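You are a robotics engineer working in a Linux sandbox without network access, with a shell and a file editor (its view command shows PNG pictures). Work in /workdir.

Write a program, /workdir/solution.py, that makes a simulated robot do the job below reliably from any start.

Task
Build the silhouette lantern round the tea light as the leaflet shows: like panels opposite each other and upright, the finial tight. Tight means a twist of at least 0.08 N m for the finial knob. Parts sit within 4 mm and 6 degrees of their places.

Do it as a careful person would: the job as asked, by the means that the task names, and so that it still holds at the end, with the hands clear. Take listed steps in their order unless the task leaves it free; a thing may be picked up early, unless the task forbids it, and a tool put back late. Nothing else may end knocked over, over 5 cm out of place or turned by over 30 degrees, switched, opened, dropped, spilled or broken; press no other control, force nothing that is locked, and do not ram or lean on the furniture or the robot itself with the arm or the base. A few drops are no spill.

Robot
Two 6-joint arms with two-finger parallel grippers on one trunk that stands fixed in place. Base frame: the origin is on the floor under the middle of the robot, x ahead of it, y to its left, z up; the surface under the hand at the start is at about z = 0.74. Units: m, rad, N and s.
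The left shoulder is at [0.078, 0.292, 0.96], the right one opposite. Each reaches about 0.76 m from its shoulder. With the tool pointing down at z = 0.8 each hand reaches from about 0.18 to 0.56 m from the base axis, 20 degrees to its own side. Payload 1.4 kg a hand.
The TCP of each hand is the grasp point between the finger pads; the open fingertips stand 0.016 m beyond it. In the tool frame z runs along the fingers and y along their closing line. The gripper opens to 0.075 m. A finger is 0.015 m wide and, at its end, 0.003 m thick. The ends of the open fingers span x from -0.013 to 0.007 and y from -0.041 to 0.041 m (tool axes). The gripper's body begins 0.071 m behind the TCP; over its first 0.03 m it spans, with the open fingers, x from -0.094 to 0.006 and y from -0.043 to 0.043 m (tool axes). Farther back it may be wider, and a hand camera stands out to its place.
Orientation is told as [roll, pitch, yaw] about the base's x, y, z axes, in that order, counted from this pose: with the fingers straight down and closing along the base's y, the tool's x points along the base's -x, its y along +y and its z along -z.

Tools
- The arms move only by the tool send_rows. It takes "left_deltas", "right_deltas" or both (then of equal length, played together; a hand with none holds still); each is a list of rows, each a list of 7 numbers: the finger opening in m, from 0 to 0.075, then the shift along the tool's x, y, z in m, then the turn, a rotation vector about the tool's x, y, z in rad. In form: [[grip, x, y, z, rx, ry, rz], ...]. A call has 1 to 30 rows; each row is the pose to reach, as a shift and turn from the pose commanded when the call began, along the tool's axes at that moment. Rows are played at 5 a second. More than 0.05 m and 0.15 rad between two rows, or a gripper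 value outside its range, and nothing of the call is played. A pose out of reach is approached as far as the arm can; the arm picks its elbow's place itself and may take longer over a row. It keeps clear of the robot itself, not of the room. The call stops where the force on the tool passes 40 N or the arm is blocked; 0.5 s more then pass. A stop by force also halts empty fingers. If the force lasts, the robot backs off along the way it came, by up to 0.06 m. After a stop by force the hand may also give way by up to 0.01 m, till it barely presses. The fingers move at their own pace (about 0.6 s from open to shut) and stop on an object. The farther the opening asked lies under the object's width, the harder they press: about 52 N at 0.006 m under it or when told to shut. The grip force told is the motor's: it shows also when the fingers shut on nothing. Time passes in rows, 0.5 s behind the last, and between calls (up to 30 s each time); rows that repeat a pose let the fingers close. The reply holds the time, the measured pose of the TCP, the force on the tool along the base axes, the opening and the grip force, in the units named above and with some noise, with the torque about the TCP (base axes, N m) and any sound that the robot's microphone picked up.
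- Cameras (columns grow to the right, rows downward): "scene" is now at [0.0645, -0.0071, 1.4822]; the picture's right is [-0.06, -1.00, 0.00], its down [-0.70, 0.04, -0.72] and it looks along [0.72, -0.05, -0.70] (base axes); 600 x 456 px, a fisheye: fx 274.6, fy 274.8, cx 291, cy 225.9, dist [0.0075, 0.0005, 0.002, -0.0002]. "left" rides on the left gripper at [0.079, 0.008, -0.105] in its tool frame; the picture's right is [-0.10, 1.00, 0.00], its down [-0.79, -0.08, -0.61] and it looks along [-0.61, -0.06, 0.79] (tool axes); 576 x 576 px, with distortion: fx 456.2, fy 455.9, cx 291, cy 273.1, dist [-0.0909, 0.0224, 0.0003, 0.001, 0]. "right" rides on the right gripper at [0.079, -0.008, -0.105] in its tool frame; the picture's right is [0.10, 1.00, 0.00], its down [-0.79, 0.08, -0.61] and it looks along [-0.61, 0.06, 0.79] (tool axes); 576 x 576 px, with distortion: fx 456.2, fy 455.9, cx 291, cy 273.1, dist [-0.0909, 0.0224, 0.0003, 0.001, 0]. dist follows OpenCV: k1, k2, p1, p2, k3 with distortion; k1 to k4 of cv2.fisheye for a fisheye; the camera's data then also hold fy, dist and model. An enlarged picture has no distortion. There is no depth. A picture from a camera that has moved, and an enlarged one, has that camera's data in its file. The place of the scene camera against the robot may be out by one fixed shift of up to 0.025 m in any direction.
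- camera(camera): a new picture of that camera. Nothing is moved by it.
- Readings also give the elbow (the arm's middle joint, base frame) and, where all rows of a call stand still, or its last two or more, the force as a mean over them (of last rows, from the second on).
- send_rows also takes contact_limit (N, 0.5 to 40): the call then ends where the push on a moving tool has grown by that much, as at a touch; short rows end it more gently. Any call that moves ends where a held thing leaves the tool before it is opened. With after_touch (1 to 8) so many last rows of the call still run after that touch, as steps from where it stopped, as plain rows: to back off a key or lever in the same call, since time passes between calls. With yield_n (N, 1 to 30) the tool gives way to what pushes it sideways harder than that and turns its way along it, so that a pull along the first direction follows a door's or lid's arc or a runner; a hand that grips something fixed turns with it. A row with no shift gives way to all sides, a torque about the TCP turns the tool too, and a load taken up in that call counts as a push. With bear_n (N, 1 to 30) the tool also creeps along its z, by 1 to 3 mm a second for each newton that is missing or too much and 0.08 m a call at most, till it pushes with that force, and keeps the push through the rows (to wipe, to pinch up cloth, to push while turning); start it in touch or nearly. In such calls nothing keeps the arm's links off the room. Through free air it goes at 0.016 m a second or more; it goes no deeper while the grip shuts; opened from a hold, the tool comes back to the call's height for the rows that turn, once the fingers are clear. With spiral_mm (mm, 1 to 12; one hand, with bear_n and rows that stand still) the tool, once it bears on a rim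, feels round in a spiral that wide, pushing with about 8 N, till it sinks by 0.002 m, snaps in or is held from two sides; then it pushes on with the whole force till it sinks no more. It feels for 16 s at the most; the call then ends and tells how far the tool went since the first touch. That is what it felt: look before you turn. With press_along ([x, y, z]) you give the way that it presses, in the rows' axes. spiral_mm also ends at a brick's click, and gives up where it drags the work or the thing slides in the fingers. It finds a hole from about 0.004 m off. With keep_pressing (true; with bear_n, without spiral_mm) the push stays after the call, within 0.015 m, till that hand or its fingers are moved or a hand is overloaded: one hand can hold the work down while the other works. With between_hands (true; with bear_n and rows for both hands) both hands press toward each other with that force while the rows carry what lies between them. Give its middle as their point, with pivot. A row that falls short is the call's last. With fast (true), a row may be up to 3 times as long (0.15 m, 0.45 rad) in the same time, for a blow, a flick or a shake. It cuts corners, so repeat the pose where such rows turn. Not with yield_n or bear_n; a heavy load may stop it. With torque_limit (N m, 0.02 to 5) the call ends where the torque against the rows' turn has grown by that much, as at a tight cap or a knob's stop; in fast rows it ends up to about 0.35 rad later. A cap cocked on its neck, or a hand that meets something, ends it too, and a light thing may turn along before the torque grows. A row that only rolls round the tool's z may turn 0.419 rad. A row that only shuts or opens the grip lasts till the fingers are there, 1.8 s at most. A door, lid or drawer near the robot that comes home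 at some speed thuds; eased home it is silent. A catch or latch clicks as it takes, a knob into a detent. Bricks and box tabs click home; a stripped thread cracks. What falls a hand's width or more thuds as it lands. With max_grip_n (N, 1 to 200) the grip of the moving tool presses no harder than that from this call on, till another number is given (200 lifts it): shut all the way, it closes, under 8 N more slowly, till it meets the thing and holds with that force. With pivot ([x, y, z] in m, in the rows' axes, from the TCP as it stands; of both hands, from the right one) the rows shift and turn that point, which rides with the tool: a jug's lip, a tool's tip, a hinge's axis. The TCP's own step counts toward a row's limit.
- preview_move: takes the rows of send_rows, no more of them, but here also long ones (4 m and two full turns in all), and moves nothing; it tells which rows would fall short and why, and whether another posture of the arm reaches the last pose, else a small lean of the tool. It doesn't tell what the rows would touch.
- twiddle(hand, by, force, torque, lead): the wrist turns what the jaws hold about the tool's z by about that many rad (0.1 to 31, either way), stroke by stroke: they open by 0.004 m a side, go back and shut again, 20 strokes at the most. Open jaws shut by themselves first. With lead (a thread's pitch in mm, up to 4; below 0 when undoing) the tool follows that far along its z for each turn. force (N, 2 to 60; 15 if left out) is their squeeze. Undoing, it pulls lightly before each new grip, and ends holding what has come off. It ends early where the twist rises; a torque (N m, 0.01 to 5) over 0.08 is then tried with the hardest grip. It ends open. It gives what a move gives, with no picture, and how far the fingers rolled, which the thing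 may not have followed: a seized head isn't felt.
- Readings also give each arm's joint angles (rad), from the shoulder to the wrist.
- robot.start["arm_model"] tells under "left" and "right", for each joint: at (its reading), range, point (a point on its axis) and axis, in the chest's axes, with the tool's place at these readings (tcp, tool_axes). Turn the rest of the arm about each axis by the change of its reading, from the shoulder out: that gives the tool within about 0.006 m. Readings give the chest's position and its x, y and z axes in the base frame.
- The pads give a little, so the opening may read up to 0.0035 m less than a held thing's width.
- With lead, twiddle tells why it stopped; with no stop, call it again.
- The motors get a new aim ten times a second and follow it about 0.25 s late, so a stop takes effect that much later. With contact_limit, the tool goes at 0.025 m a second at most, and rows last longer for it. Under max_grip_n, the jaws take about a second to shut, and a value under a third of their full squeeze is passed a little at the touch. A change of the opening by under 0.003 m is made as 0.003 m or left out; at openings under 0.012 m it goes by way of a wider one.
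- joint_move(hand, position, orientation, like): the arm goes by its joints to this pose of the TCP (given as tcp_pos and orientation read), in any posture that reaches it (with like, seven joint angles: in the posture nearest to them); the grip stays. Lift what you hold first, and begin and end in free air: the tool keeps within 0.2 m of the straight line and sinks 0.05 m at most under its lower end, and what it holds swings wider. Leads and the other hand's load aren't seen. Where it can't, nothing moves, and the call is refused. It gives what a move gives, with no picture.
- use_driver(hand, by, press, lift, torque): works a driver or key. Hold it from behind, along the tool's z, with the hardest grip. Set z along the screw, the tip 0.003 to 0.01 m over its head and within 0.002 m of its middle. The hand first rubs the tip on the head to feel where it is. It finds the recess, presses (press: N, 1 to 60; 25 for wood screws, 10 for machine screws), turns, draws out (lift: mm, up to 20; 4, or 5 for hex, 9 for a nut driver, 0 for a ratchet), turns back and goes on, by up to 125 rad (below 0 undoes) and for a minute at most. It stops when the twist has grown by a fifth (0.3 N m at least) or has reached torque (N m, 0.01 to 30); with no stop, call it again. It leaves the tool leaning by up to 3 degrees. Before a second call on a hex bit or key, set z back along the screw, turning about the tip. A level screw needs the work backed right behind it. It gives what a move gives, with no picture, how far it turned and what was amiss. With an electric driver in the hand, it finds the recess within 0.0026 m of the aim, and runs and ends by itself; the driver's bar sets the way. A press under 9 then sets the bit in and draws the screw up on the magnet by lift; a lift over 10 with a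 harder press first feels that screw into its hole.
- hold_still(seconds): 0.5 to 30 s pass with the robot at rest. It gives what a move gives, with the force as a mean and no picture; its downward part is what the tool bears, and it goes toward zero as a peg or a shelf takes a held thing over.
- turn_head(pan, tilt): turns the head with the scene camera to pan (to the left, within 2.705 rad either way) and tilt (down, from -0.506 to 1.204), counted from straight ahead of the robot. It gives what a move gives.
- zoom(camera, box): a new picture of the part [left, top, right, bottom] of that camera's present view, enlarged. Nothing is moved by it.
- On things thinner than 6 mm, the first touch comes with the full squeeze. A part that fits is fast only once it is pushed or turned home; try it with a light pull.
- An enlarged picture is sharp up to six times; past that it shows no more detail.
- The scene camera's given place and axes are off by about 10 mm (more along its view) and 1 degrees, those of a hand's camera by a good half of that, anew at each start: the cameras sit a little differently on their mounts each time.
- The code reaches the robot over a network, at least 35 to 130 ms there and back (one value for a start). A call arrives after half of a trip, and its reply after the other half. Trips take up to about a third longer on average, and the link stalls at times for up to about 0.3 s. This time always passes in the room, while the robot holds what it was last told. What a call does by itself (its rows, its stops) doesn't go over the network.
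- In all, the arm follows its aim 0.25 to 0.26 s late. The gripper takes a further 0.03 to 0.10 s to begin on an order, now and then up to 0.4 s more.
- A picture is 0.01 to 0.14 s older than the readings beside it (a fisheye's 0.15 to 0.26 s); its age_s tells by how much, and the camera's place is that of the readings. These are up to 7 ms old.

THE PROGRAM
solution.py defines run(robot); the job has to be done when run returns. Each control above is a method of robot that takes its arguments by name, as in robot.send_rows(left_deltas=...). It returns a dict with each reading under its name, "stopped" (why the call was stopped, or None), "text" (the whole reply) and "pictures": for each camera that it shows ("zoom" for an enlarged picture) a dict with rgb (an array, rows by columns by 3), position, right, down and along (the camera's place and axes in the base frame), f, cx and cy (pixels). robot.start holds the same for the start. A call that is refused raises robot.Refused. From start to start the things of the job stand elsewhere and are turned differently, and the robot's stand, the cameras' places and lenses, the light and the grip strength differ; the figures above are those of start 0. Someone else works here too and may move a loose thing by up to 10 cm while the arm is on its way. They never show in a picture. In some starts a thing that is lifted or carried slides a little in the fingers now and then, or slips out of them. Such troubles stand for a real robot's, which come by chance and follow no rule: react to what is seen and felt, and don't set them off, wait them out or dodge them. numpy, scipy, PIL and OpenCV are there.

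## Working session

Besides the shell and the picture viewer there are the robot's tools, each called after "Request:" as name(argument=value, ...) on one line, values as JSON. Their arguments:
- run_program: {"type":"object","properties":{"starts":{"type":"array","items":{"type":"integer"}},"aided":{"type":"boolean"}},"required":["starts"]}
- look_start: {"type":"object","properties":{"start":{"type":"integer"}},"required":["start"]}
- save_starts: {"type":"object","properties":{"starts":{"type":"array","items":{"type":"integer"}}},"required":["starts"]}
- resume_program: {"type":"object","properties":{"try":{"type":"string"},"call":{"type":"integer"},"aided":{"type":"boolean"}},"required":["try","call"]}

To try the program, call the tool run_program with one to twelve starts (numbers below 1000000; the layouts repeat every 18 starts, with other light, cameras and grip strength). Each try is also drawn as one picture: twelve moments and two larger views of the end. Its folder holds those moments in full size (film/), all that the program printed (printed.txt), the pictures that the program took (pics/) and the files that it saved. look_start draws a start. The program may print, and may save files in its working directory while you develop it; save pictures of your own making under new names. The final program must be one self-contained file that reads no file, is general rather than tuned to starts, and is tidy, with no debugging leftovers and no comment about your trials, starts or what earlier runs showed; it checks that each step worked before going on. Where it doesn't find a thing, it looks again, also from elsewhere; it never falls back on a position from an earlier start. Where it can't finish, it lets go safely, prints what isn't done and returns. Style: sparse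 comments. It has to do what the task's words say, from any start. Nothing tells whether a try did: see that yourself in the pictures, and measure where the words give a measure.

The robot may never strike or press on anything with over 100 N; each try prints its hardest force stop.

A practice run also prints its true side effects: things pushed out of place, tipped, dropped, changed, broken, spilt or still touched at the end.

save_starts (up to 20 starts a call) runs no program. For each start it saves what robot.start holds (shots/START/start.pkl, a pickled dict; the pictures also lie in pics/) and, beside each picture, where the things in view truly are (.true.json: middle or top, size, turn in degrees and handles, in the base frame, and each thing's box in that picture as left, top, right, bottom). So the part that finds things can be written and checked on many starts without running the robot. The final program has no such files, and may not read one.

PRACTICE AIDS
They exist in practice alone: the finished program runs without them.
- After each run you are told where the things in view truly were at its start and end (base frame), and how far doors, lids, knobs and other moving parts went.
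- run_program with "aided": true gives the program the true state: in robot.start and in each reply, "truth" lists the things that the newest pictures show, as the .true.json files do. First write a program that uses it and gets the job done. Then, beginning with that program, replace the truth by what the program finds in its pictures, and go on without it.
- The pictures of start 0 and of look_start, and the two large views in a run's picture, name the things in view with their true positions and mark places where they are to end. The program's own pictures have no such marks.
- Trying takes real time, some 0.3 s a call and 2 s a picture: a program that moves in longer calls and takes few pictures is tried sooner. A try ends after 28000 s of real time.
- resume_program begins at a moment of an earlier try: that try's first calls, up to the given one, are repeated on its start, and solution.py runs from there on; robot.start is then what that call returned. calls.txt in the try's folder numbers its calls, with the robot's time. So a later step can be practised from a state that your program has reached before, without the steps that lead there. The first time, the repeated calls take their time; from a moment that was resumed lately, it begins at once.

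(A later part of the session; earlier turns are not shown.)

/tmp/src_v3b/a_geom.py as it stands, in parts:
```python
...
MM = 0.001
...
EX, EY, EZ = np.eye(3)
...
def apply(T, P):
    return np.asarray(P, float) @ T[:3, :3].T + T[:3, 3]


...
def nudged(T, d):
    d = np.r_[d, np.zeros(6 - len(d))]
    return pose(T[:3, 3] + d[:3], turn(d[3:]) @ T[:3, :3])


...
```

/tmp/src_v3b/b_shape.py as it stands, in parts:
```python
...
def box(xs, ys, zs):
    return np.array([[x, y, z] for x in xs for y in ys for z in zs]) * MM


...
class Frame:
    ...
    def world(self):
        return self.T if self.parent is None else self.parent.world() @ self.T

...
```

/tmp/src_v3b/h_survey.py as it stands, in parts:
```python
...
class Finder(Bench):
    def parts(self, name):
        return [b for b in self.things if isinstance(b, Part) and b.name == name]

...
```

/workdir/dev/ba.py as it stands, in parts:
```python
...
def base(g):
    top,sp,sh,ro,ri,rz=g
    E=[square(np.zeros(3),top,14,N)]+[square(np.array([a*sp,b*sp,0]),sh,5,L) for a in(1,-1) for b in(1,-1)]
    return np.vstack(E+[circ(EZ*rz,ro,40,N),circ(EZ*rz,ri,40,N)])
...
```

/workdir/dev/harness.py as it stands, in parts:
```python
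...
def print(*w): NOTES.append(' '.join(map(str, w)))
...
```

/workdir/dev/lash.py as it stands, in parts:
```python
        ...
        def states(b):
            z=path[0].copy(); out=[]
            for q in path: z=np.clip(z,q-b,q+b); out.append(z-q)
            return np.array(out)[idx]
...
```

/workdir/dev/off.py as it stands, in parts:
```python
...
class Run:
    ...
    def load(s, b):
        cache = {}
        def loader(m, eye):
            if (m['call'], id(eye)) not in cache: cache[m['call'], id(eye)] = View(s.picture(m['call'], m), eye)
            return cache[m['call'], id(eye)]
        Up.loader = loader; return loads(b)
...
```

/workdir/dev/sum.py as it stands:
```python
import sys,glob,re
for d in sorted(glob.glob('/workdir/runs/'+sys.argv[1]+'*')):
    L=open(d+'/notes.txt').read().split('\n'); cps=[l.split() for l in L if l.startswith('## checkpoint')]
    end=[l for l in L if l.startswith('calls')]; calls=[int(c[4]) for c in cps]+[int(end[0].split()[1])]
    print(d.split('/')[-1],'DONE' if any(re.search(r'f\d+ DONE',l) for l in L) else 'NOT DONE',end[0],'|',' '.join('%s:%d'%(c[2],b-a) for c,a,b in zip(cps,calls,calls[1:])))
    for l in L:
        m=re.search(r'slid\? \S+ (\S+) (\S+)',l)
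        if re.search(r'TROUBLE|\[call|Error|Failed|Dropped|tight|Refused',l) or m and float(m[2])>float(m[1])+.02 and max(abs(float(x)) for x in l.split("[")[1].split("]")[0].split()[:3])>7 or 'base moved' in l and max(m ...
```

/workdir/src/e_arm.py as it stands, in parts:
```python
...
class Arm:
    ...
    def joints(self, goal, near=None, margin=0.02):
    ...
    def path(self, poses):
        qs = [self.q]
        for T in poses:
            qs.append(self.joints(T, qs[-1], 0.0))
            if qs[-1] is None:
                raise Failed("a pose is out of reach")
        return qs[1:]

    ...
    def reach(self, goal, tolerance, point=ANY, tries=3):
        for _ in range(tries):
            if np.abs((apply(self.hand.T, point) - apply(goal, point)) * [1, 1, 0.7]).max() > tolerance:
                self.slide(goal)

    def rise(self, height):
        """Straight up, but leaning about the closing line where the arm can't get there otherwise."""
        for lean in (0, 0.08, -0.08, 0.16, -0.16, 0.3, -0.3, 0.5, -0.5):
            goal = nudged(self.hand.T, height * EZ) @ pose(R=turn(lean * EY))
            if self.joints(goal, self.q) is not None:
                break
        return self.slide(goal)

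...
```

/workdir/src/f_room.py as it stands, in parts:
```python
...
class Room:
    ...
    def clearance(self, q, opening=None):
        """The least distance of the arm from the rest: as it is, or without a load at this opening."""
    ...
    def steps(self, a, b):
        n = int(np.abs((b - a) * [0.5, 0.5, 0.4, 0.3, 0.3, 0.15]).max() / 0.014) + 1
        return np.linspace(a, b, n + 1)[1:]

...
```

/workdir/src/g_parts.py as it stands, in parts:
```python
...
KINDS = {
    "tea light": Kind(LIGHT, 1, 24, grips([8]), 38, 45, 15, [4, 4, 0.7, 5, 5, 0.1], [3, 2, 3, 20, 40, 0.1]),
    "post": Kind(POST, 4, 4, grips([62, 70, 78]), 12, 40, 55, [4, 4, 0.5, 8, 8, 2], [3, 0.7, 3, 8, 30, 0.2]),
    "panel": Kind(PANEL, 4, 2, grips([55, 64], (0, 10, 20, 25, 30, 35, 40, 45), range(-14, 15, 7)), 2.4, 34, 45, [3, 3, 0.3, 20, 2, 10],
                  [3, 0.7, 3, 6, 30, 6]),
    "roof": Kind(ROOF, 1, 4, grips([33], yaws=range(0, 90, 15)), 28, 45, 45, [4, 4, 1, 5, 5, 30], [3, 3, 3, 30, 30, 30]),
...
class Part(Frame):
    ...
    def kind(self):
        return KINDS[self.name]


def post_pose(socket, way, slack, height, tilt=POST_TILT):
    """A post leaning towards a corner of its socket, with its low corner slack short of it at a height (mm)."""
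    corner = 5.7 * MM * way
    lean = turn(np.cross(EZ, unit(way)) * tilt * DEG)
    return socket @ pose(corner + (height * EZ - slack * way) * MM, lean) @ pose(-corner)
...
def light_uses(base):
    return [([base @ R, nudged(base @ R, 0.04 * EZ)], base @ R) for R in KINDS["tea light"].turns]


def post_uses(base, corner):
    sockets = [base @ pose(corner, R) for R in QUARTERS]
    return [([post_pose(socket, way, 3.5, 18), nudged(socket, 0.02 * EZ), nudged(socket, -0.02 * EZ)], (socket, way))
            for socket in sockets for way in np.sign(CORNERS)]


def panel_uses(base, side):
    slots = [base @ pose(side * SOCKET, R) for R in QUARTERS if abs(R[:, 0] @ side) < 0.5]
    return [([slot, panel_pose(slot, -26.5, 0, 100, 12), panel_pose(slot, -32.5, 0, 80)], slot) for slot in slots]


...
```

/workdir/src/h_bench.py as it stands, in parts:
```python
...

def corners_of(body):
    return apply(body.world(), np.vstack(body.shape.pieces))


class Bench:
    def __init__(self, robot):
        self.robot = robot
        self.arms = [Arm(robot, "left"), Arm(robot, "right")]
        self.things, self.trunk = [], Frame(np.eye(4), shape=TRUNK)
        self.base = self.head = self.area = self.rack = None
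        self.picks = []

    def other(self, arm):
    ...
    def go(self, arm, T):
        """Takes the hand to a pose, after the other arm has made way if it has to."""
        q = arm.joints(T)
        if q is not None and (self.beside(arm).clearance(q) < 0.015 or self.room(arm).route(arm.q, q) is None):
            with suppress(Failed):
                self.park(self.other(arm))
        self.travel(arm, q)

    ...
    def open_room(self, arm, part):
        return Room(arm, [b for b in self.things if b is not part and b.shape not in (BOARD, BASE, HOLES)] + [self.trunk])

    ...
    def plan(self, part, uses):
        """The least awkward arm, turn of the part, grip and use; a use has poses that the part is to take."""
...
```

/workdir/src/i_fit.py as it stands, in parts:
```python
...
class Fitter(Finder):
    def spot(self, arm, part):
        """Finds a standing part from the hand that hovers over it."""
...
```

```bash
cd /workdir && cat > /tmp/p2.py <<'E'
from dev.off import *
import dev.plans as P
def desc(a,G,poses):
    job=P.JOB; part=P.PART
    room=job.open_room(a,part)
    cl=[room.clearance(a.joints(T@G),part.kind.free) for T in poses]
    return '%s%d@%d x%d c%.0f'%(a.name[0],round(np.degrees(np.arcsin(np.clip(-G[2,0],-1,1)))),round((G@[0,0,.016,1])[2]*1000),round((G@[0,0,.016,1])[0]*1000),min(cl)*1000)
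def one(pat):
    r=Run(pat); job=r.load(r.states['0'][1]); job.picks=[]; out=[]; B=job.base.T; P.JOB=job
    for name,figure,method,place in job.steps[:9]:
        def order(part):
            x,y,_=part.world()[:3,3]-B[:3,3]; return part.parent is None,-y if name=='post' else -x
        part=min([p for p in job.parts(name) if not p.fitted and p.figure==figure],key=order); P.PART=part
        uses={'tea light':lambda:light_uses(B),'post':lambda:post_uses(B,*place),'panel':lambda:panel_uses(B,*place)}[name]()
        a,R,G,(poses,pl)=job.plan(part,uses); out.append(desc(a,G,poses+[part.T@R]))
        part.T=nudged(pl[0],-.02*EZ) if name=='post' else pl; part.fitted=True
    return pat+' '+' | '.join(out[1:])
if __name__=='__main__':
    import multiprocessing as mp
    with mp.Pool(2) as Q:
        for s in Q.imap(one,['022_start54','023_start56','023_start59','023_start60','023_start61','021_start48']): print(s,flush=True)
E
PYTHONPATH=/workdir python3 /tmp/p2.py
```

```text
022_start54 l10@63 x-1 c22 | l0@62 x-1 c24 | l0@62 x-1 c12 | l0@62 x-1 c12 | r20@57 x-1 c10 | r10@56 x-8 c9 | r20@57 x-1 c10 | r10@56 x-8 c9
023_start56 l30@65 x-1 c17 | l20@64 x-1 c15 | l10@63 x-1 c22 | l0@62 x-1 c12 | r40@59 x13 c7 | r20@57 x-1 c10 | r30@58 x6 c9 | r20@57 x-1 c10
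023_start59 l0@62 x-1 c24 | l0@62 x-1 c24 | l0@62 x-1 c12 | l0@62 x-1 c12 | r25@58 x6 c9 | r10@56 x-8 c9 | r30@58 x6 c9 | r10@56 x-8 c9
023_start60 l30@65 x-1 c15 | l20@64 x-1 c15 | l10@63 x-1 c22 | l0@62 x-1 c12 | r45@68 x13 c9 | r20@57 x-1 c10 | r35@67 x6 c11 | r20@57 x-1 c10
023_start61 l50@67 x-1 c19 | l30@65 x-1 c15 | r30@65 x-1 c15 | l20@64 x-1 c31 | r10@56 x-8 c9 | r10@56 x-8 c9 | r10@56 x-8 c9 | r10@56 x-8 c9
021_start48 l50@67 x-1 c19 | l30@65 x-1 c15 | l30@65 x-1 c15 | l20@64 x-1 c31 | r30@58 x6 c9 | r10@56 x-8 c9 | r20@57 x-1 c10 | r10@56 x-8 c9
```

Request:
run_program(starts=[67,68,69,71,72,73,74,75])

```text
start 67: the program ran to its end; ended at 1643 s after 766 calls; force stops 0; side effects: none; picture: runs/026_start67/film.png
truly, at the start (base frame, m): battery tea light middle [0.293, 0.006, 0.766], turned -14.0 degrees; corner post middle [0.477, 0.248, 0.803], turned -90.0 degrees; corner post middle [0.477, 0.203, 0.803], turned -90.0 degrees; corner post middle [0.477, 0.158, 0.803], turned -90.0 degrees; corner post middle [0.477, 0.113, 0.803], turned -90.0 degrees; fir tree panel middle [0.505, -0.17, 0.792], turned -90.0 degrees; butterfly panel middle [0.505, -0.27, 0.792], turned -90.0 degrees; fir tree panel middle [0.415, -0.27, 0.792], turned -90.0 degrees; butterfly panel middle [0.415, -0.17, 0.792], turned -90.0 degrees; lantern roof middle [0.317, -0.21, 0.776], turned -90.0 degrees; finial knob middle [0.431, 0.297, 0.764], turned -156.0 degrees; lantern base middle [0.422, -0.02, 0.765], turned -90.0 degrees; green job board middle [0.392, -0.02, 0.756], turned -90.0 degrees; lantern leaflet middle [0.657, -0.055, 0.873], turned -91.0 degrees
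truly, at the end (base frame, m): battery tea light middle [0.422, -0.019, 0.792], turned 75.0 degrees; corner post middle [0.458, -0.056, 0.809], turned 0.0 degrees; corner post middle [0.458, 0.016, 0.809], turned -1.0 degrees; corner post middle [0.386, -0.056, 0.809], turned 0.0 degrees; corner post middle [0.386, 0.016, 0.809], turned -1.0 degrees; fir tree panel middle [0.386, -0.019, 0.818], turned -90.0 degrees; butterfly panel middle [0.422, -0.056, 0.818], turned 179.0 degrees; lantern roof middle [0.422, -0.019, 0.883], turned -90.0 degrees; finial knob middle [0.422, -0.019, 0.92], turned -176.0 degrees; pendant box middle [0.422, -0.71, 0.749], turned -86.0 degrees; wax tin middle [0.512, -0.71, 0.748], turned -90.0 degrees
 764 f379 DONE 1632.3

start 68: the program ran to its end; ended at 470 s after 154 calls; force stops 0; side effects: none; picture: runs/026_start68/film.png
truly, at the start (base frame, m): battery tea light middle [0.258, 0.208, 0.766], turned -112.0 degrees; corner post middle [0.427, 0.248, 0.803], turned -90.0 degrees; corner post middle [0.427, 0.203, 0.803], turned -90.0 degrees; corner post middle [0.427, 0.158, 0.803], turned -90.0 degrees; corner post middle [0.427, 0.113, 0.803], turned -90.0 degrees; fir tree panel middle [0.455, -0.17, 0.792], turned -90.0 degrees; butterfly panel middle [0.455, -0.27, 0.792], turned -90.0 degrees; fir tree panel middle [0.365, -0.27, 0.792], turned -90.0 degrees; butterfly panel middle [0.365, -0.17, 0.792], turned -90.0 degrees; lantern roof middle [0.267, -0.21, 0.776], turned -90.0 degrees; finial knob middle [0.385, 0.178, 0.764], turned -88.0 degrees; lantern base middle [0.372, -0.02, 0.765], turned -90.0 degrees; green job board middle [0.342, -0.02, 0.756], turned -90.0 degrees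; lantern leaflet middle [0.64, -0.038, 0.873], turned -93.0 degrees
truly, at the end (base frame, m): battery tea light middle [0.373, -0.02, 0.792], turned -36.0 degrees; corner post middle [0.427, 0.248, 0.803], turned -90.0 degrees; corner post middle [0.427, 0.203, 0.803], turned -90.0 degrees; corner post middle [0.427, 0.158, 0.803], turned -90.0 degrees; corner post middle [0.427, 0.113, 0.803], turned -90.0 degrees; fir tree panel middle [0.455, -0.17, 0.792], turned -90.0 degrees; butterfly panel middle [0.455, -0.27, 0.792], turned -90.0 degrees; fir tree panel middle [0.365, -0.27, 0.792], turned -90.0 degrees; butterfly panel middle [0.364, -0.17, 0.792], turned -90.0 degrees; lantern roof middle [0.267, -0.21, 0.776], turned -90.0 degrees; finial knob middle [0.385, 0.178, 0.764], turned -88.0 degrees; pendant box middle [0.372, -0.71, 0.749], turned -86.0 degrees; wax tin middle [0.462, -0.71, 0.748], turned -90.0 degrees
 153 f39 GIVE UP no clear way for the left arm

start 69: the program ran to its end; ended at 1623 s after 745 calls; force stops 0; side effects: none; picture: runs/026_start69/film.png
truly, at the start (base frame, m): battery tea light middle [0.36, 0.136, 0.766], turned 162.0 degrees; corner post middle [0.427, 0.198, 0.803], turned -90.0 degrees; corner post middle [0.427, 0.153, 0.803], turned -90.0 degrees; corner post middle [0.427, 0.108, 0.803], turned -90.0 degrees; corner post middle [0.427, 0.063, 0.803], turned -90.0 degrees; fir tree panel middle [0.455, -0.22, 0.792], turned -90.0 degrees; butterfly panel middle [0.455, -0.32, 0.792], turned -90.0 degrees; fir tree panel middle [0.365, -0.32, 0.792], turned -90.0 degrees; butterfly panel middle [0.365, -0.22, 0.792], turned -90.0 degrees; lantern roof middle [0.287,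 -0.234, 0.776], turned 78.0 degrees; finial knob middle [0.365, 0.08, 0.764], turned 95.0 degrees; lantern base middle [0.372, -0.07, 0.765], turned -90.0 degrees; green job board middle [0.342, -0.07, 0.756], turned -90.0 degrees; lantern leaflet middle [0.646, -0.162, 0.873], turned -99.0 degrees
truly, at the end (base frame, m): corner post middle [0.407, -0.106, 0.809], turned -91.0 degrees; corner post middle [0.335, -0.106, 0.809], turned -91.0 degrees; corner post middle [0.336, -0.034, 0.809], turned 0.0 degrees; fir tree panel middle [0.335, -0.071, 0.818], turned -90.0 degrees; butterfly panel middle [0.371, -0.106, 0.818], turned -180.0 degrees; lantern roof middle [0.372, -0.07, 0.884], turned -1.0 degrees; finial knob middle [0.372, -0.07, 0.92], turned 136.0 degrees; pendant box middle [0.372, -0.76, 0.749], turned -86.0 degrees
 743 f347 DONE 1613.7

start 71: the program ran to its end; ended at 757 s after 252 calls; force stops 0; side effects: none; picture: runs/026_start71/film.png
truly, at the start (base frame, m): battery tea light middle [0.279, 0.329, 0.766], turned 41.0 degrees; corner post middle [0.427, 0.298, 0.803], turned -90.0 degrees; corner post middle [0.427, 0.253, 0.803], turned -90.0 degrees; corner post middle [0.427, 0.208, 0.803], turned -90.0 degrees; corner post middle [0.427, 0.163, 0.803], turned -90.0 degrees; fir tree panel middle [0.455, -0.12, 0.792], turned -90.0 degrees; butterfly panel middle [0.455, -0.22, 0.792], turned -90.0 degrees; fir tree panel middle [0.365, -0.22, 0.792], turned -90.0 degrees; butterfly panel middle [0.365, -0.12, 0.792], turned -90.0 degrees; lantern roof middle [0.291, -0.186, 0.776], turned 87.0 degrees; finial knob middle [0.232, 0.023, 0.764], turned 174.0 degrees; pendant box middle [0.372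, -0.66, 0.749], turned -86.0 degrees; wax tin middle [0.462, -0.66, 0.748], turned -90.0 degrees
truly, at the end (base frame, m): battery tea light middle [0.372, 0.029, 0.792], turned 11.0 degrees; corner post middle [0.408, -0.006, 0.809], turned -90.0 degrees; corner post middle [0.427, 0.253, 0.803], turned -90.0 degrees; corner post middle [0.427, 0.208, 0.803], turned -90.0 degrees; corner post middle [0.427, 0.163, 0.803], turned -90.0 degrees; fir tree panel middle [0.454, -0.12, 0.792], turned -90.0 degrees; butterfly panel middle [0.454, -0.22, 0.792], turned -90.0 degrees; fir tree panel middle [0.364, -0.22, 0.792], turned -90.0 degrees; butterfly panel middle [0.364, -0.12, 0.792], turned -90.0 degrees; lantern roof middle [0.291, -0.186, 0.776], turned 87.0 degrees; finial knob middle [0.232, 0.023, 0.764], turned 174.0 degrees; pendant box middle [0.372, -0.66, 0.749], turned -86.0 degrees; wax tin middle [0.462, -0.66, 0.748], turned -90.0 degrees
 251 f56 GIVE UP no clear way for the left arm

start 72: the program ran to its end; ended at 1713 s after 764 calls; force stops 0; side effects: none; picture: runs/026_start72/film.png
truly, at the start (base frame, m): battery tea light middle [0.37, 0.319, 0.766], turned 70.0 degrees; corner post middle [0.427, 0.297, 0.803], turned -90.0 degrees; corner post middle [0.427, 0.252, 0.803], turned -90.0 degrees; corner post middle [0.427, 0.207, 0.803], turned -90.0 degrees; corner post middle [0.427, 0.162, 0.803], turned -90.0 degrees; fir tree panel middle [0.455, -0.12, 0.792], turned -90.0 degrees; butterfly panel middle [0.455, -0.22, 0.792], turned -90.0 degrees; fir tree panel middle [0.365, -0.22, 0.792], turned -90.0 degrees; butterfly panel middle [0.365, -0.12, 0.792], turned -90.0 degrees;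 lantern roof middle [0.279, -0.175, 0.776], turned 60.0 degrees; finial knob middle [0.251, 0.195, 0.764], turned 125.0 degrees; lantern base middle [0.372, 0.03, 0.765], turned -90.0 degrees; green job board middle [0.342, 0.03, 0.756], turned -90.0 degrees; pendant box middle [0.372, -0.66, 0.749], turned -86.0 degrees; wax tin middle [0.462, -0.66, 0.748], turned -90.0 degrees; lantern leaflet middle [0.639, 0.001, 0.873], turned -82.0 degrees
truly, at the end (base frame, m): battery tea light middle [0.371, 0.03, 0.792], turned -50.0 degrees; corner post middle [0.408, -0.006, 0.809], turned 0.0 degrees; corner post middle [0.408, 0.066, 0.809], turned 0.0 degrees; corner post middle [0.336, -0.006, 0.809], turned -1.0 degrees; corner post middle [0.336, 0.066, 0.809], turned 0.0 degrees; fir tree panel middle [0.336, 0.031, 0.818], turned -91.0 degrees; butterfly panel middle [0.371, -0.006, 0.818], turned 179.0 degrees; lantern roof middle [0.372, 0.029, 0.883], turned 0.0 degrees; finial knob middle [0.372, 0.029, 0.92], turned -180.0 degrees; pendant box middle [0.372, -0.66, 0.749], turned -86.0 degrees; wax tin middle [0.462, -0.66, 0.748], turned -90.0 degrees
 762 f336 DONE 1702.1

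start 73: the program ran to its end; ended at 472 s after 158 calls; force stops 0; side effects: none; picture: runs/026_start73/film.png
truly, at the start (base frame, m): battery tea light middle [0.335, 0.122, 0.766], turned 175.0 degrees; corner post middle [0.477, 0.298, 0.803], turned -90.0 degrees; corner post middle [0.477, 0.253, 0.803], turned -90.0 degrees; corner post middle [0.477, 0.208, 0.803], turned -90.0 degrees; corner post middle [0.477, 0.163, 0.803], turned -90.0 degrees; fir tree panel middle [0.505, -0.12, 0.792], turned -90.0 degrees; butterfly panel middle [0.505, -0.22, 0.792], turned -90.0 degrees; fir tree panel middle [0.415, -0.22, 0.792], turned -90.0 degrees; butterfly panel middle [0.415, -0.12, 0.792], turned -90.0 degrees; lantern roof middle [0.316, -0.115, 0.776], turned 6.0 degrees; finial knob middle [0.283, 0.01, 0.764], turned 174.0 degrees; pendant box middle [0.422, -0.66, 0.749], turned -86.0 degrees; wax tin middle [0.512, -0.66, 0.748], turned -90.0 degrees
truly, at the end (base frame, m): battery tea light middle [0.422, 0.03, 0.792], turned -140.0 degrees; corner post middle [0.477, 0.298, 0.803], turned -90.0 degrees; corner post middle [0.477, 0.253, 0.803], turned -90.0 degrees; corner post middle [0.477, 0.208, 0.803], turned -90.0 degrees; corner post middle [0.477, 0.163, 0.803], turned -90.0 degrees; fir tree panel middle [0.505, -0.12, 0.792], turned -90.0 degrees; butterfly panel middle [0.505, -0.22, 0.792], turned -90.0 degrees; fir tree panel middle [0.415, -0.22, 0.792], turned -90.0 degrees; butterfly panel middle [0.414, -0.12, 0.792], turned -90.0 degrees; lantern roof middle [0.316, -0.115, 0.776], turned 6.0 degrees; finial knob middle [0.283, 0.01, 0.764], turned 174.0 degrees; pendant box middle [0.422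, -0.66, 0.749], turned -86.0 degrees; wax tin middle [0.512, -0.66, 0.748], turned -90.0 degrees
 157 f42 GIVE UP no clear way for the left arm

start 74: the program ran to its end; ended at 480 s after 164 calls; force stops 0; side effects: none; picture: runs/026_start74/film.png
truly, at the start (base frame, m): battery tea light middle [0.358, 0.041, 0.766], turned -167.0 degrees; corner post middle [0.527, 0.297, 0.803], turned -90.0 degrees; corner post middle [0.527, 0.252, 0.803], turned -90.0 degrees; corner post middle [0.527, 0.207, 0.803], turned -90.0 degrees; corner post middle [0.527, 0.162, 0.803], turned -90.0 degrees; fir tree panel middle [0.555, -0.12, 0.792], turned -90.0 degrees; butterfly panel middle [0.555, -0.22, 0.792], turned -90.0 degrees; fir tree panel middle [0.465, -0.22, 0.792], turned -90.0 degrees; butterfly panel middle [0.465, -0.12, 0.792], turned -90.0 degrees; lantern roof middle [0.376, -0.211, 0.776], turned 66.0 degrees; finial knob middle [0.487, 0.244, 0.764], turned -68.0 degrees; pendant box middle [0.472, -0.66, 0.749], turned -86.0 degrees
truly, at the end (base frame, m): battery tea light middle [0.472, 0.031, 0.792], turned 103.0 degrees; corner post middle [0.527, 0.298, 0.803], turned -90.0 degrees; corner post middle [0.527, 0.253, 0.803], turned -90.0 degrees; corner post middle [0.527, 0.208, 0.803], turned -90.0 degrees; corner post middle [0.527, 0.163, 0.803], turned -90.0 degrees; fir tree panel middle [0.555, -0.12, 0.792], turned -90.0 degrees; butterfly panel middle [0.555, -0.22, 0.792], turned -90.0 degrees; fir tree panel middle [0.464, -0.22, 0.792], turned -90.0 degrees; butterfly panel middle [0.464, -0.12, 0.792], turned -90.0 degrees; lantern roof middle [0.376, -0.211, 0.776], turned 66.0 degrees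; finial knob middle [0.487, 0.244, 0.764], turned -68.0 degrees; pendant box middle [0.472, -0.66, 0.749], turned -86.0 degrees
 163 f45 GIVE UP no clear way for the left arm

start 75: the program ran to its end; ended at 468 s after 154 calls; force stops 0; side effects: none; picture: runs/026_start75/film.png
truly, at the start (base frame, m): battery tea light middle [0.337, 0.4, 0.766], turned -70.0 degrees; corner post middle [0.427, 0.348, 0.803], turned -90.0 degrees; corner post middle [0.427, 0.303, 0.803], turned -90.0 degrees; corner post middle [0.427, 0.258, 0.803], turned -90.0 degrees; corner post middle [0.427, 0.213, 0.803], turned -90.0 degrees; fir tree panel middle [0.455, -0.07, 0.792], turned -90.0 degrees; butterfly panel middle [0.455, -0.17, 0.792], turned -90.0 degrees; fir tree panel middle [0.365, -0.17, 0.792], turned -90.0 degrees; butterfly panel middle [0.365, -0.07, 0.792], turned -90.0 degrees; lantern roof middle [0.28, -0.055, 0.776], turned -179.0 degrees; finial knob middle [0.263, 0.059, 0.764], turned -65.0 degrees; lantern base middle [0.372, 0.08, 0.765], turned -90.0 degrees; green job board middle [0.342, 0.08, 0.756], turned -90.0 degrees; pendant box middle [0.372, -0.61, 0.749], turned -86.0 degrees; wax tin middle [0.462, -0.61, 0.748], turned -90.0 degrees; lantern leaflet middle [0.638, 0.052, 0.873], turned -99.0 degrees
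truly, at the end (base frame, m): battery tea light middle [0.372, 0.081, 0.792], turned -100.0 degrees; corner post middle [0.427, 0.348, 0.803], turned -90.0 degrees; corner post middle [0.427, 0.303, 0.803], turned -90.0 degrees; corner post middle [0.427, 0.258, 0.803], turned -90.0 degrees; corner post middle [0.427, 0.213, 0.803], turned -90.0 degrees; fir tree panel middle [0.455, -0.07, 0.792], turned -90.0 degrees; butterfly panel middle [0.455, -0.17, 0.792], turned -90.0 degrees; fir tree panel middle [0.365, -0.17, 0.792], turned -90.0 degrees; butterfly panel middle [0.364, -0.07, 0.792], turned -90.0 degrees; lantern roof middle [0.28, -0.055, 0.776], turned -179.0 degrees; finial knob middle [0.263, 0.059, 0.764], turned -65.0 degrees; pendant box middle [0.372, -0.61, 0.749], turned -86.0 degrees; wax tin middle [0.462, -0.61, 0.748], turned -90.0 degrees; green job board middle [0.342, 0.08, 0.756], turned -90.0 degrees; lantern base middle [0.372, 0.08, 0.765], turned -90.0 degrees
 153 f38 GIVE UP no clear way for the left arm
```

```bash
cd /workdir && grep -v "found\|tuned" runs/026_start68/notes.txt | cut -c1-200 | head -40; python3 dev/sum.py 026 | cut -c1-220
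```

```text
  12 f0 base 0.86 [380.9  -0.6 775.1   0.   -0.   -1.5] leaflet [177.2 -13.2 -35.1   8.3 261.7 -60.5]
## checkpoint 0 call 62 t 163.9
  65 f25 spot tea light 0.7 [-1.9 -2.2 -0.3 -0.8  4.9  0. ]
  68 f25 take left 0.0 [ 1.1  0.9  0.4  5.3 -1.2  2.9] 0.0365
  72 f26 watch 32 0.55 0.96
  78 f32 line up [1.  1.2 1. ] [ 1.9 -5.5 -1.8] 0.79
  81 f36 slid? strayed 0.73 0.73 [-0.    0.01  0.  ] [-0.    0.   -0.    0.06  0.09  0.  ]
  81 f36 light down [ 0.6  0.3  1.5  0.6 -0.9  5.8]
  86 f39 confirm tea light 0.59 [ 0.7 -0.2 -0.3  6.5  8.5 -0. ]
## checkpoint 1 call 86 t 209.0
  88 f39 TROUBLE no clear way for the left arm
 101 f39 base moved 0.86 [-0.13 -0.02 -0.01  0.   -0.    0.  ]
## checkpoint 1+ call 101 t 238.2
 103 f39 TROUBLE no clear way for the left arm
 113 f39 base moved 0.86 [-0.13 -0.02 -0.    0.   -0.    0.01]
## checkpoint 1++ call 113 t 283.8
 115 f39 TROUBLE no clear way for the left arm
 125 f39 base moved 0.86 [-0.14 -0.03 -0.    0.   -0.   -0.56]
## checkpoint 1+++ call 125 t 329.9
 127 f39 TROUBLE no clear way for the left arm
 138 f39 base moved 0.86 [-0.13 -0.02 -0.    0.   -0.   -0.18]
## checkpoint 1++++ call 138 t 377.5
 140 f39 TROUBLE no clear way for the left arm
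 151 f39 base moved 0.86 [-0.13 -0.01 -0.    0.   -0.   -0.31]
## checkpoint 1+++++ call 151 t 423.8
 153 f39 TROUBLE no clear way for the left arm
 153 f39 GIVE UP no clear way for the left arm
calls 154 cpu 400 fits 39
026_start67 DONE calls 766 cpu 743 fits 379 | 0:23 1:14 1+:13 1++:12 1+++:13 1++++:39 2:14 2+:13 2++:45 3:15 3+:48 4:15 4+:13 4++:38 5:53 6:35 7:33 8:41 9:32 10:195
      87 f39 TROUBLE no clear way for the left arm
     101 f39 TROUBLE no clear way for the left arm
     114 f39 TROUBLE no clear way for the left arm
     126 f39 TROUBLE no clear way for the left arm
     178 f62 TROUBLE no clear way for the left arm
     192 f62 TROUBLE no clear way for the left arm
     250 f88 TROUBLE no clear way for the left arm
     313 f117 TROUBLE no clear way for the left arm
     328 f117 TROUBLE no clear way for the left arm
     755 f367 tight [0.   0.   0.26 0.38] 0.08
026_start68 NOT DONE calls 154 cpu 400 fits 39 | 0:24 1:15 1+:12 1++:12 1+++:13 1++++:13 1+++++:3
      88 f39 TROUBLE no clear way for the left arm
     103 f39 TROUBLE no clear way for the left arm
     115 f39 TROUBLE no clear way for the left arm
     127 f39 TROUBLE no clear way for the left arm
     140 f39 TROUBLE no clear way for the left arm
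     153 f39 TROUBLE no clear way for the left arm
026_start69 DONE calls 745 cpu 732 fits 347 | 0:24 1:14 1+:38 2:15 2+:40 3:15 3+:13 3++:12 3+++:34 4:15 4+:13 4++:13 4+++:32 5:49 6:16 6+:36 7:39 8:40 9:25 10:16 10+:184
      88 f38 TROUBLE no clear way for the left arm
     140 f58 TROUBLE no clear way for the left arm
     195 f81 TROUBLE no clear way for the left arm
     210 f81 TROUBLE no clear way for the left arm
     223 f81 TROUBLE no clear way for the left arm
     269 f100 TROUBLE no clear way for the left arm
     284 f100 TROUBLE no clear way for the left arm
     297 f100 TROUBLE no clear way for the left arm
     322 f107 slid? strayed 0.57 0.66 [-7.3 -0.8  0.9] [ 0.1 -0.2  0.7 -3.3 -2.  -0. ]
     391 f152 TROUBLE no clear way for the right arm
     549 f246 TROUBLE the finial isn't where it was
     734 f339 tight [0.   0.   0.16 0.36 0.3 ] 0.08
026_start71 NOT DONE calls 252 cpu 644 fits 56 | 0:24 1:14 1+:13 1++:13 1+++:12 1++++:12 1+++++:32 2:15 2+:13 2++:13 2+++:12 2++++:13 2+++++:3
      89 f39 TROUBLE no clear way for the left arm
     103 f39 TROUBLE no clear way for the left arm
     116 f39 TROUBLE no clear way for the left arm
     129 f39 TROUBLE no clear way for the left arm
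     141 f39 TROUBLE no clear way for the left arm
     185 f56 TROUBLE no clear way for the left arm
     200 f56 TROUBLE no clear way for the left arm
     213 f56 TROUBLE no clear way for the left arm
     226 f56 TROUBLE no clear way for the left arm
     238 f56 TROUBLE no clear way for the left arm
     251 f56 TROUBLE no clear way for the left arm
026_start72 DONE calls 764 cpu 926 fits 336 | 0:30 1:14 1+:12 1++:13 1+++:12 1++++:13 1+++++:36 2:14 2+:13 2++:31 3:15 3+:13 3++:33 4:15 4+:13 4++:13 4+++:13 4++++:31 5:37 6:43 7:43 8:38 9:28 10:178
      95 f41 TROUBLE no clear way for the left arm
     109 f41 TROUBLE no clear way for the left arm
     121 f41 TROUBLE no clear way for the left arm
     134 f41 TROUBLE no clear way for the left arm
     146 f41 TROUBLE no clear way for the left arm
     195 f61 TROUBLE no clear way for the left arm
     209 f61 TROUBLE no clear way for the left arm
     253 f78 TROUBLE no clear way for the left arm
     268 f78 TROUBLE no clear way for the left arm
     314 f95 TROUBLE no clear way for the left arm
     329 f95 TROUBLE no clear way for the left arm
     342 f95 TROUBLE no clear way for the left arm
     355 f95 TROUBLE no clear way for the left arm
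     753 f324 tight [0.   0.   0.2  0.29] 0.08
026_start73 NOT DONE calls 158 cpu 395 fits 42 | 0:26 1:14 1+:13 1++:13 1+++:13 1++++:13 1+++++:3
      91 f42 TROUBLE no clear way for the left arm
     105 f42 TROUBLE no clear way for the left arm
     118 f42 TROUBLE no clear way for the left arm
     131 f42 TROUBLE no clear way for the left arm
     144 f42 TROUBLE no clear way for the left arm
     157 f42 TROUBLE no clear way for the left arm
026_start74 NOT DONE calls 164 cpu 400 fits 45 | 0:35 1:14 1+:12 1++:13 1+++:12 1++++:13 1+++++:3
      99 f45 TROUBLE no clear way for the left arm
     113 f45 TROUBLE no clear way for the left arm
     125 f45 TROUBLE no clear way for the left arm
     138 f45 TROUBLE no clear way for the left arm
     150 f45 TROUBLE no clear way for the left arm
     163 f45 TROUBLE no clear way for the left arm
026_start75 NOT DONE calls 154 cpu 390 fits 38 | 0:25 1:14 1+:13 1++:13 1+++:12 1++++:12 1+++++:3
      89 f38 TROUBLE no clear way for the left arm
     103 f38 TROUBLE no clear way for the left arm
     116 f38 TROUBLE no clear way for the left arm
     129 f38 TROUBLE no clear way for the left arm
     141 f38 TROUBLE no clear way for the left arm
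     153 f38 TROUBLE no clear way for the left arm
```

```bash
cd /workdir && grep -n "rise" src/*.py | grep -v "^src/c_" && python3 - <<'E'
import pickle
s=pickle.load(open('/workdir/shots/0/start.pkl','rb')) if __import__('os').path.exists('/workdir/shots/0/start.pkl') else None
print(s and s['arm_model']['left']['range'])
E
ls shots | head -30; grep -n "TROUBLE" -B4 runs/026_start69/notes.txt | grep -A4 -B4 "right arm" | cut -c1-200
```

```text
src/e_arm.py:204:    def rise(self, height):
src/g_parts.py:49:    """count: in the kit; turns: how many turns about z leave it the same; width: between the fingers; rise: the lift that frees it;
src/g_parts.py:52:    def __init__(self, shape, count, turns, holds, width, rise, force, slack, play):
src/g_parts.py:54:        self.shape, self.holds, self.width, self.rise, self.force = shape, holds, width * MM, rise * MM, force
src/h_bench.py:270:                        poses = [nudged(T, h * kind.rise * EZ) for h in (0, 0.5, 1)]
src/i_fit.py:38:        self.go(arm, nudged(part.T @ grip, kind.rise * EZ))
src/i_fit.py:40:        arm.reach(nudged(part.T @ grip, kind.rise * EZ), 2.5 * MM)
src/i_fit.py:45:                arm.rise(kind.rise / 2)
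src/i_fit.py:52:            arm.rise(kind.rise)
src/i_fit.py:57:        arm.rise(kind.rise + 0.005)
src/i_fit.py:82:        arm.rise(height - gap(place, arm.load.world())[2])
src/i_fit.py:89:        arm.rise(part.kind.rise)
src/i_fit.py:399:        arm.rise(0.035)
src/j_run.py:39:                arm.rise(0.02)
src/j_run.py:64:        self.go(arm, nudged(part.origin, part.kind.rise * EZ) @ inv(part.T))
[[-2.58309, 3.01942], [-1.53589, 2.05949], [0.0, 0.0], [0.03491, 3.05433], [-1.53589, 1.53589], [0.03491, 3.10669], [-2.05949, 2.05949]]
0
1
10
11
12
13
14
15
16
17
2
3
4
5
6
7
8
9
158- 378 f143 centre [-32.9   1.4  75.7] tops [-35.5  -0.4] [36.9 -0.4] [0.91 0.89 0.86]
159- 381 f146 centre [-31.7  -0.7  45. ] tops [-36.3   0.4] [35.5  0.1] [0.93 0.89 0.91]
160- 389 f152 confirm panel 0.85 [-0.4 -0.   0.5  2.   0.7  0.9]
161-## checkpoint 6 call 389 t 954.0
162: 391 f152 TROUBLE no clear way for the right arm
--
205- 540 f242 roof round [ 0.6 -0.1  0.9  2.2 -3.1  5.6]
206- 545 f245 confirm roof 0.8 [-0.6 -0.6  0.4  4.5 -9.3  2.2]
207-## checkpoint 10 call 545 t 1219.7
```

```bash
cd /workdir && python3 - <<'E'
import sys; sys.path.insert(0,'/workdir')
from dev.ed import *
p='src/g_parts.py'
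sub(p,'''        return KINDS[self.name]
''','''        return KINDS[self.name]

    def headroom(self, T):
        """The lift that takes the fingertips of a hand at this pose clear over the part."""
        tips = apply(T, box((-10, 6), (0,), (16,)))
        return max(corners_of(self)[:, 2].max() + 0.011 - tips[:, 2].min(), self.kind.rise)
''')
p='src/h_bench.py'
cut(p,'def corners_of','class Bench','')
sub(p,'nudged(T, h * kind.rise * EZ)','nudged(T, h * part.headroom(T) * EZ)')
open('src/b_shape.py','a').write('''

def corners_of(body):
    return apply(body.world(), np.vstack(body.shape.pieces))
''')
p='src/i_fit.py'
sub(p,'''        self.go(arm, nudged(part.T @ grip, kind.rise * EZ))
        self.spot(arm, part)
        arm.reach(nudged(part.T @ grip, kind.rise * EZ), 2.5 * MM)
''','''        above = part.headroom(part.T @ grip) * EZ
        self.go(arm, nudged(part.T @ grip, above))
        self.spot(arm, part)
        arm.reach(nudged(part.T @ grip, above), 2.5 * MM)
''')
sub(p,'''                arm.rise(kind.rise / 2)
''','''                arm.rise(part.headroom(arm.hand.T))
''')
sub(p,'''            arm.rise(kind.rise)
''','''            arm.rise(above[2])
''')
sub(p,'arm.rise(part.kind.rise)','arm.rise(part.headroom(arm.hand.T))')
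E
./build.sh dev/main.py
```

```text
2168 solution.py
```

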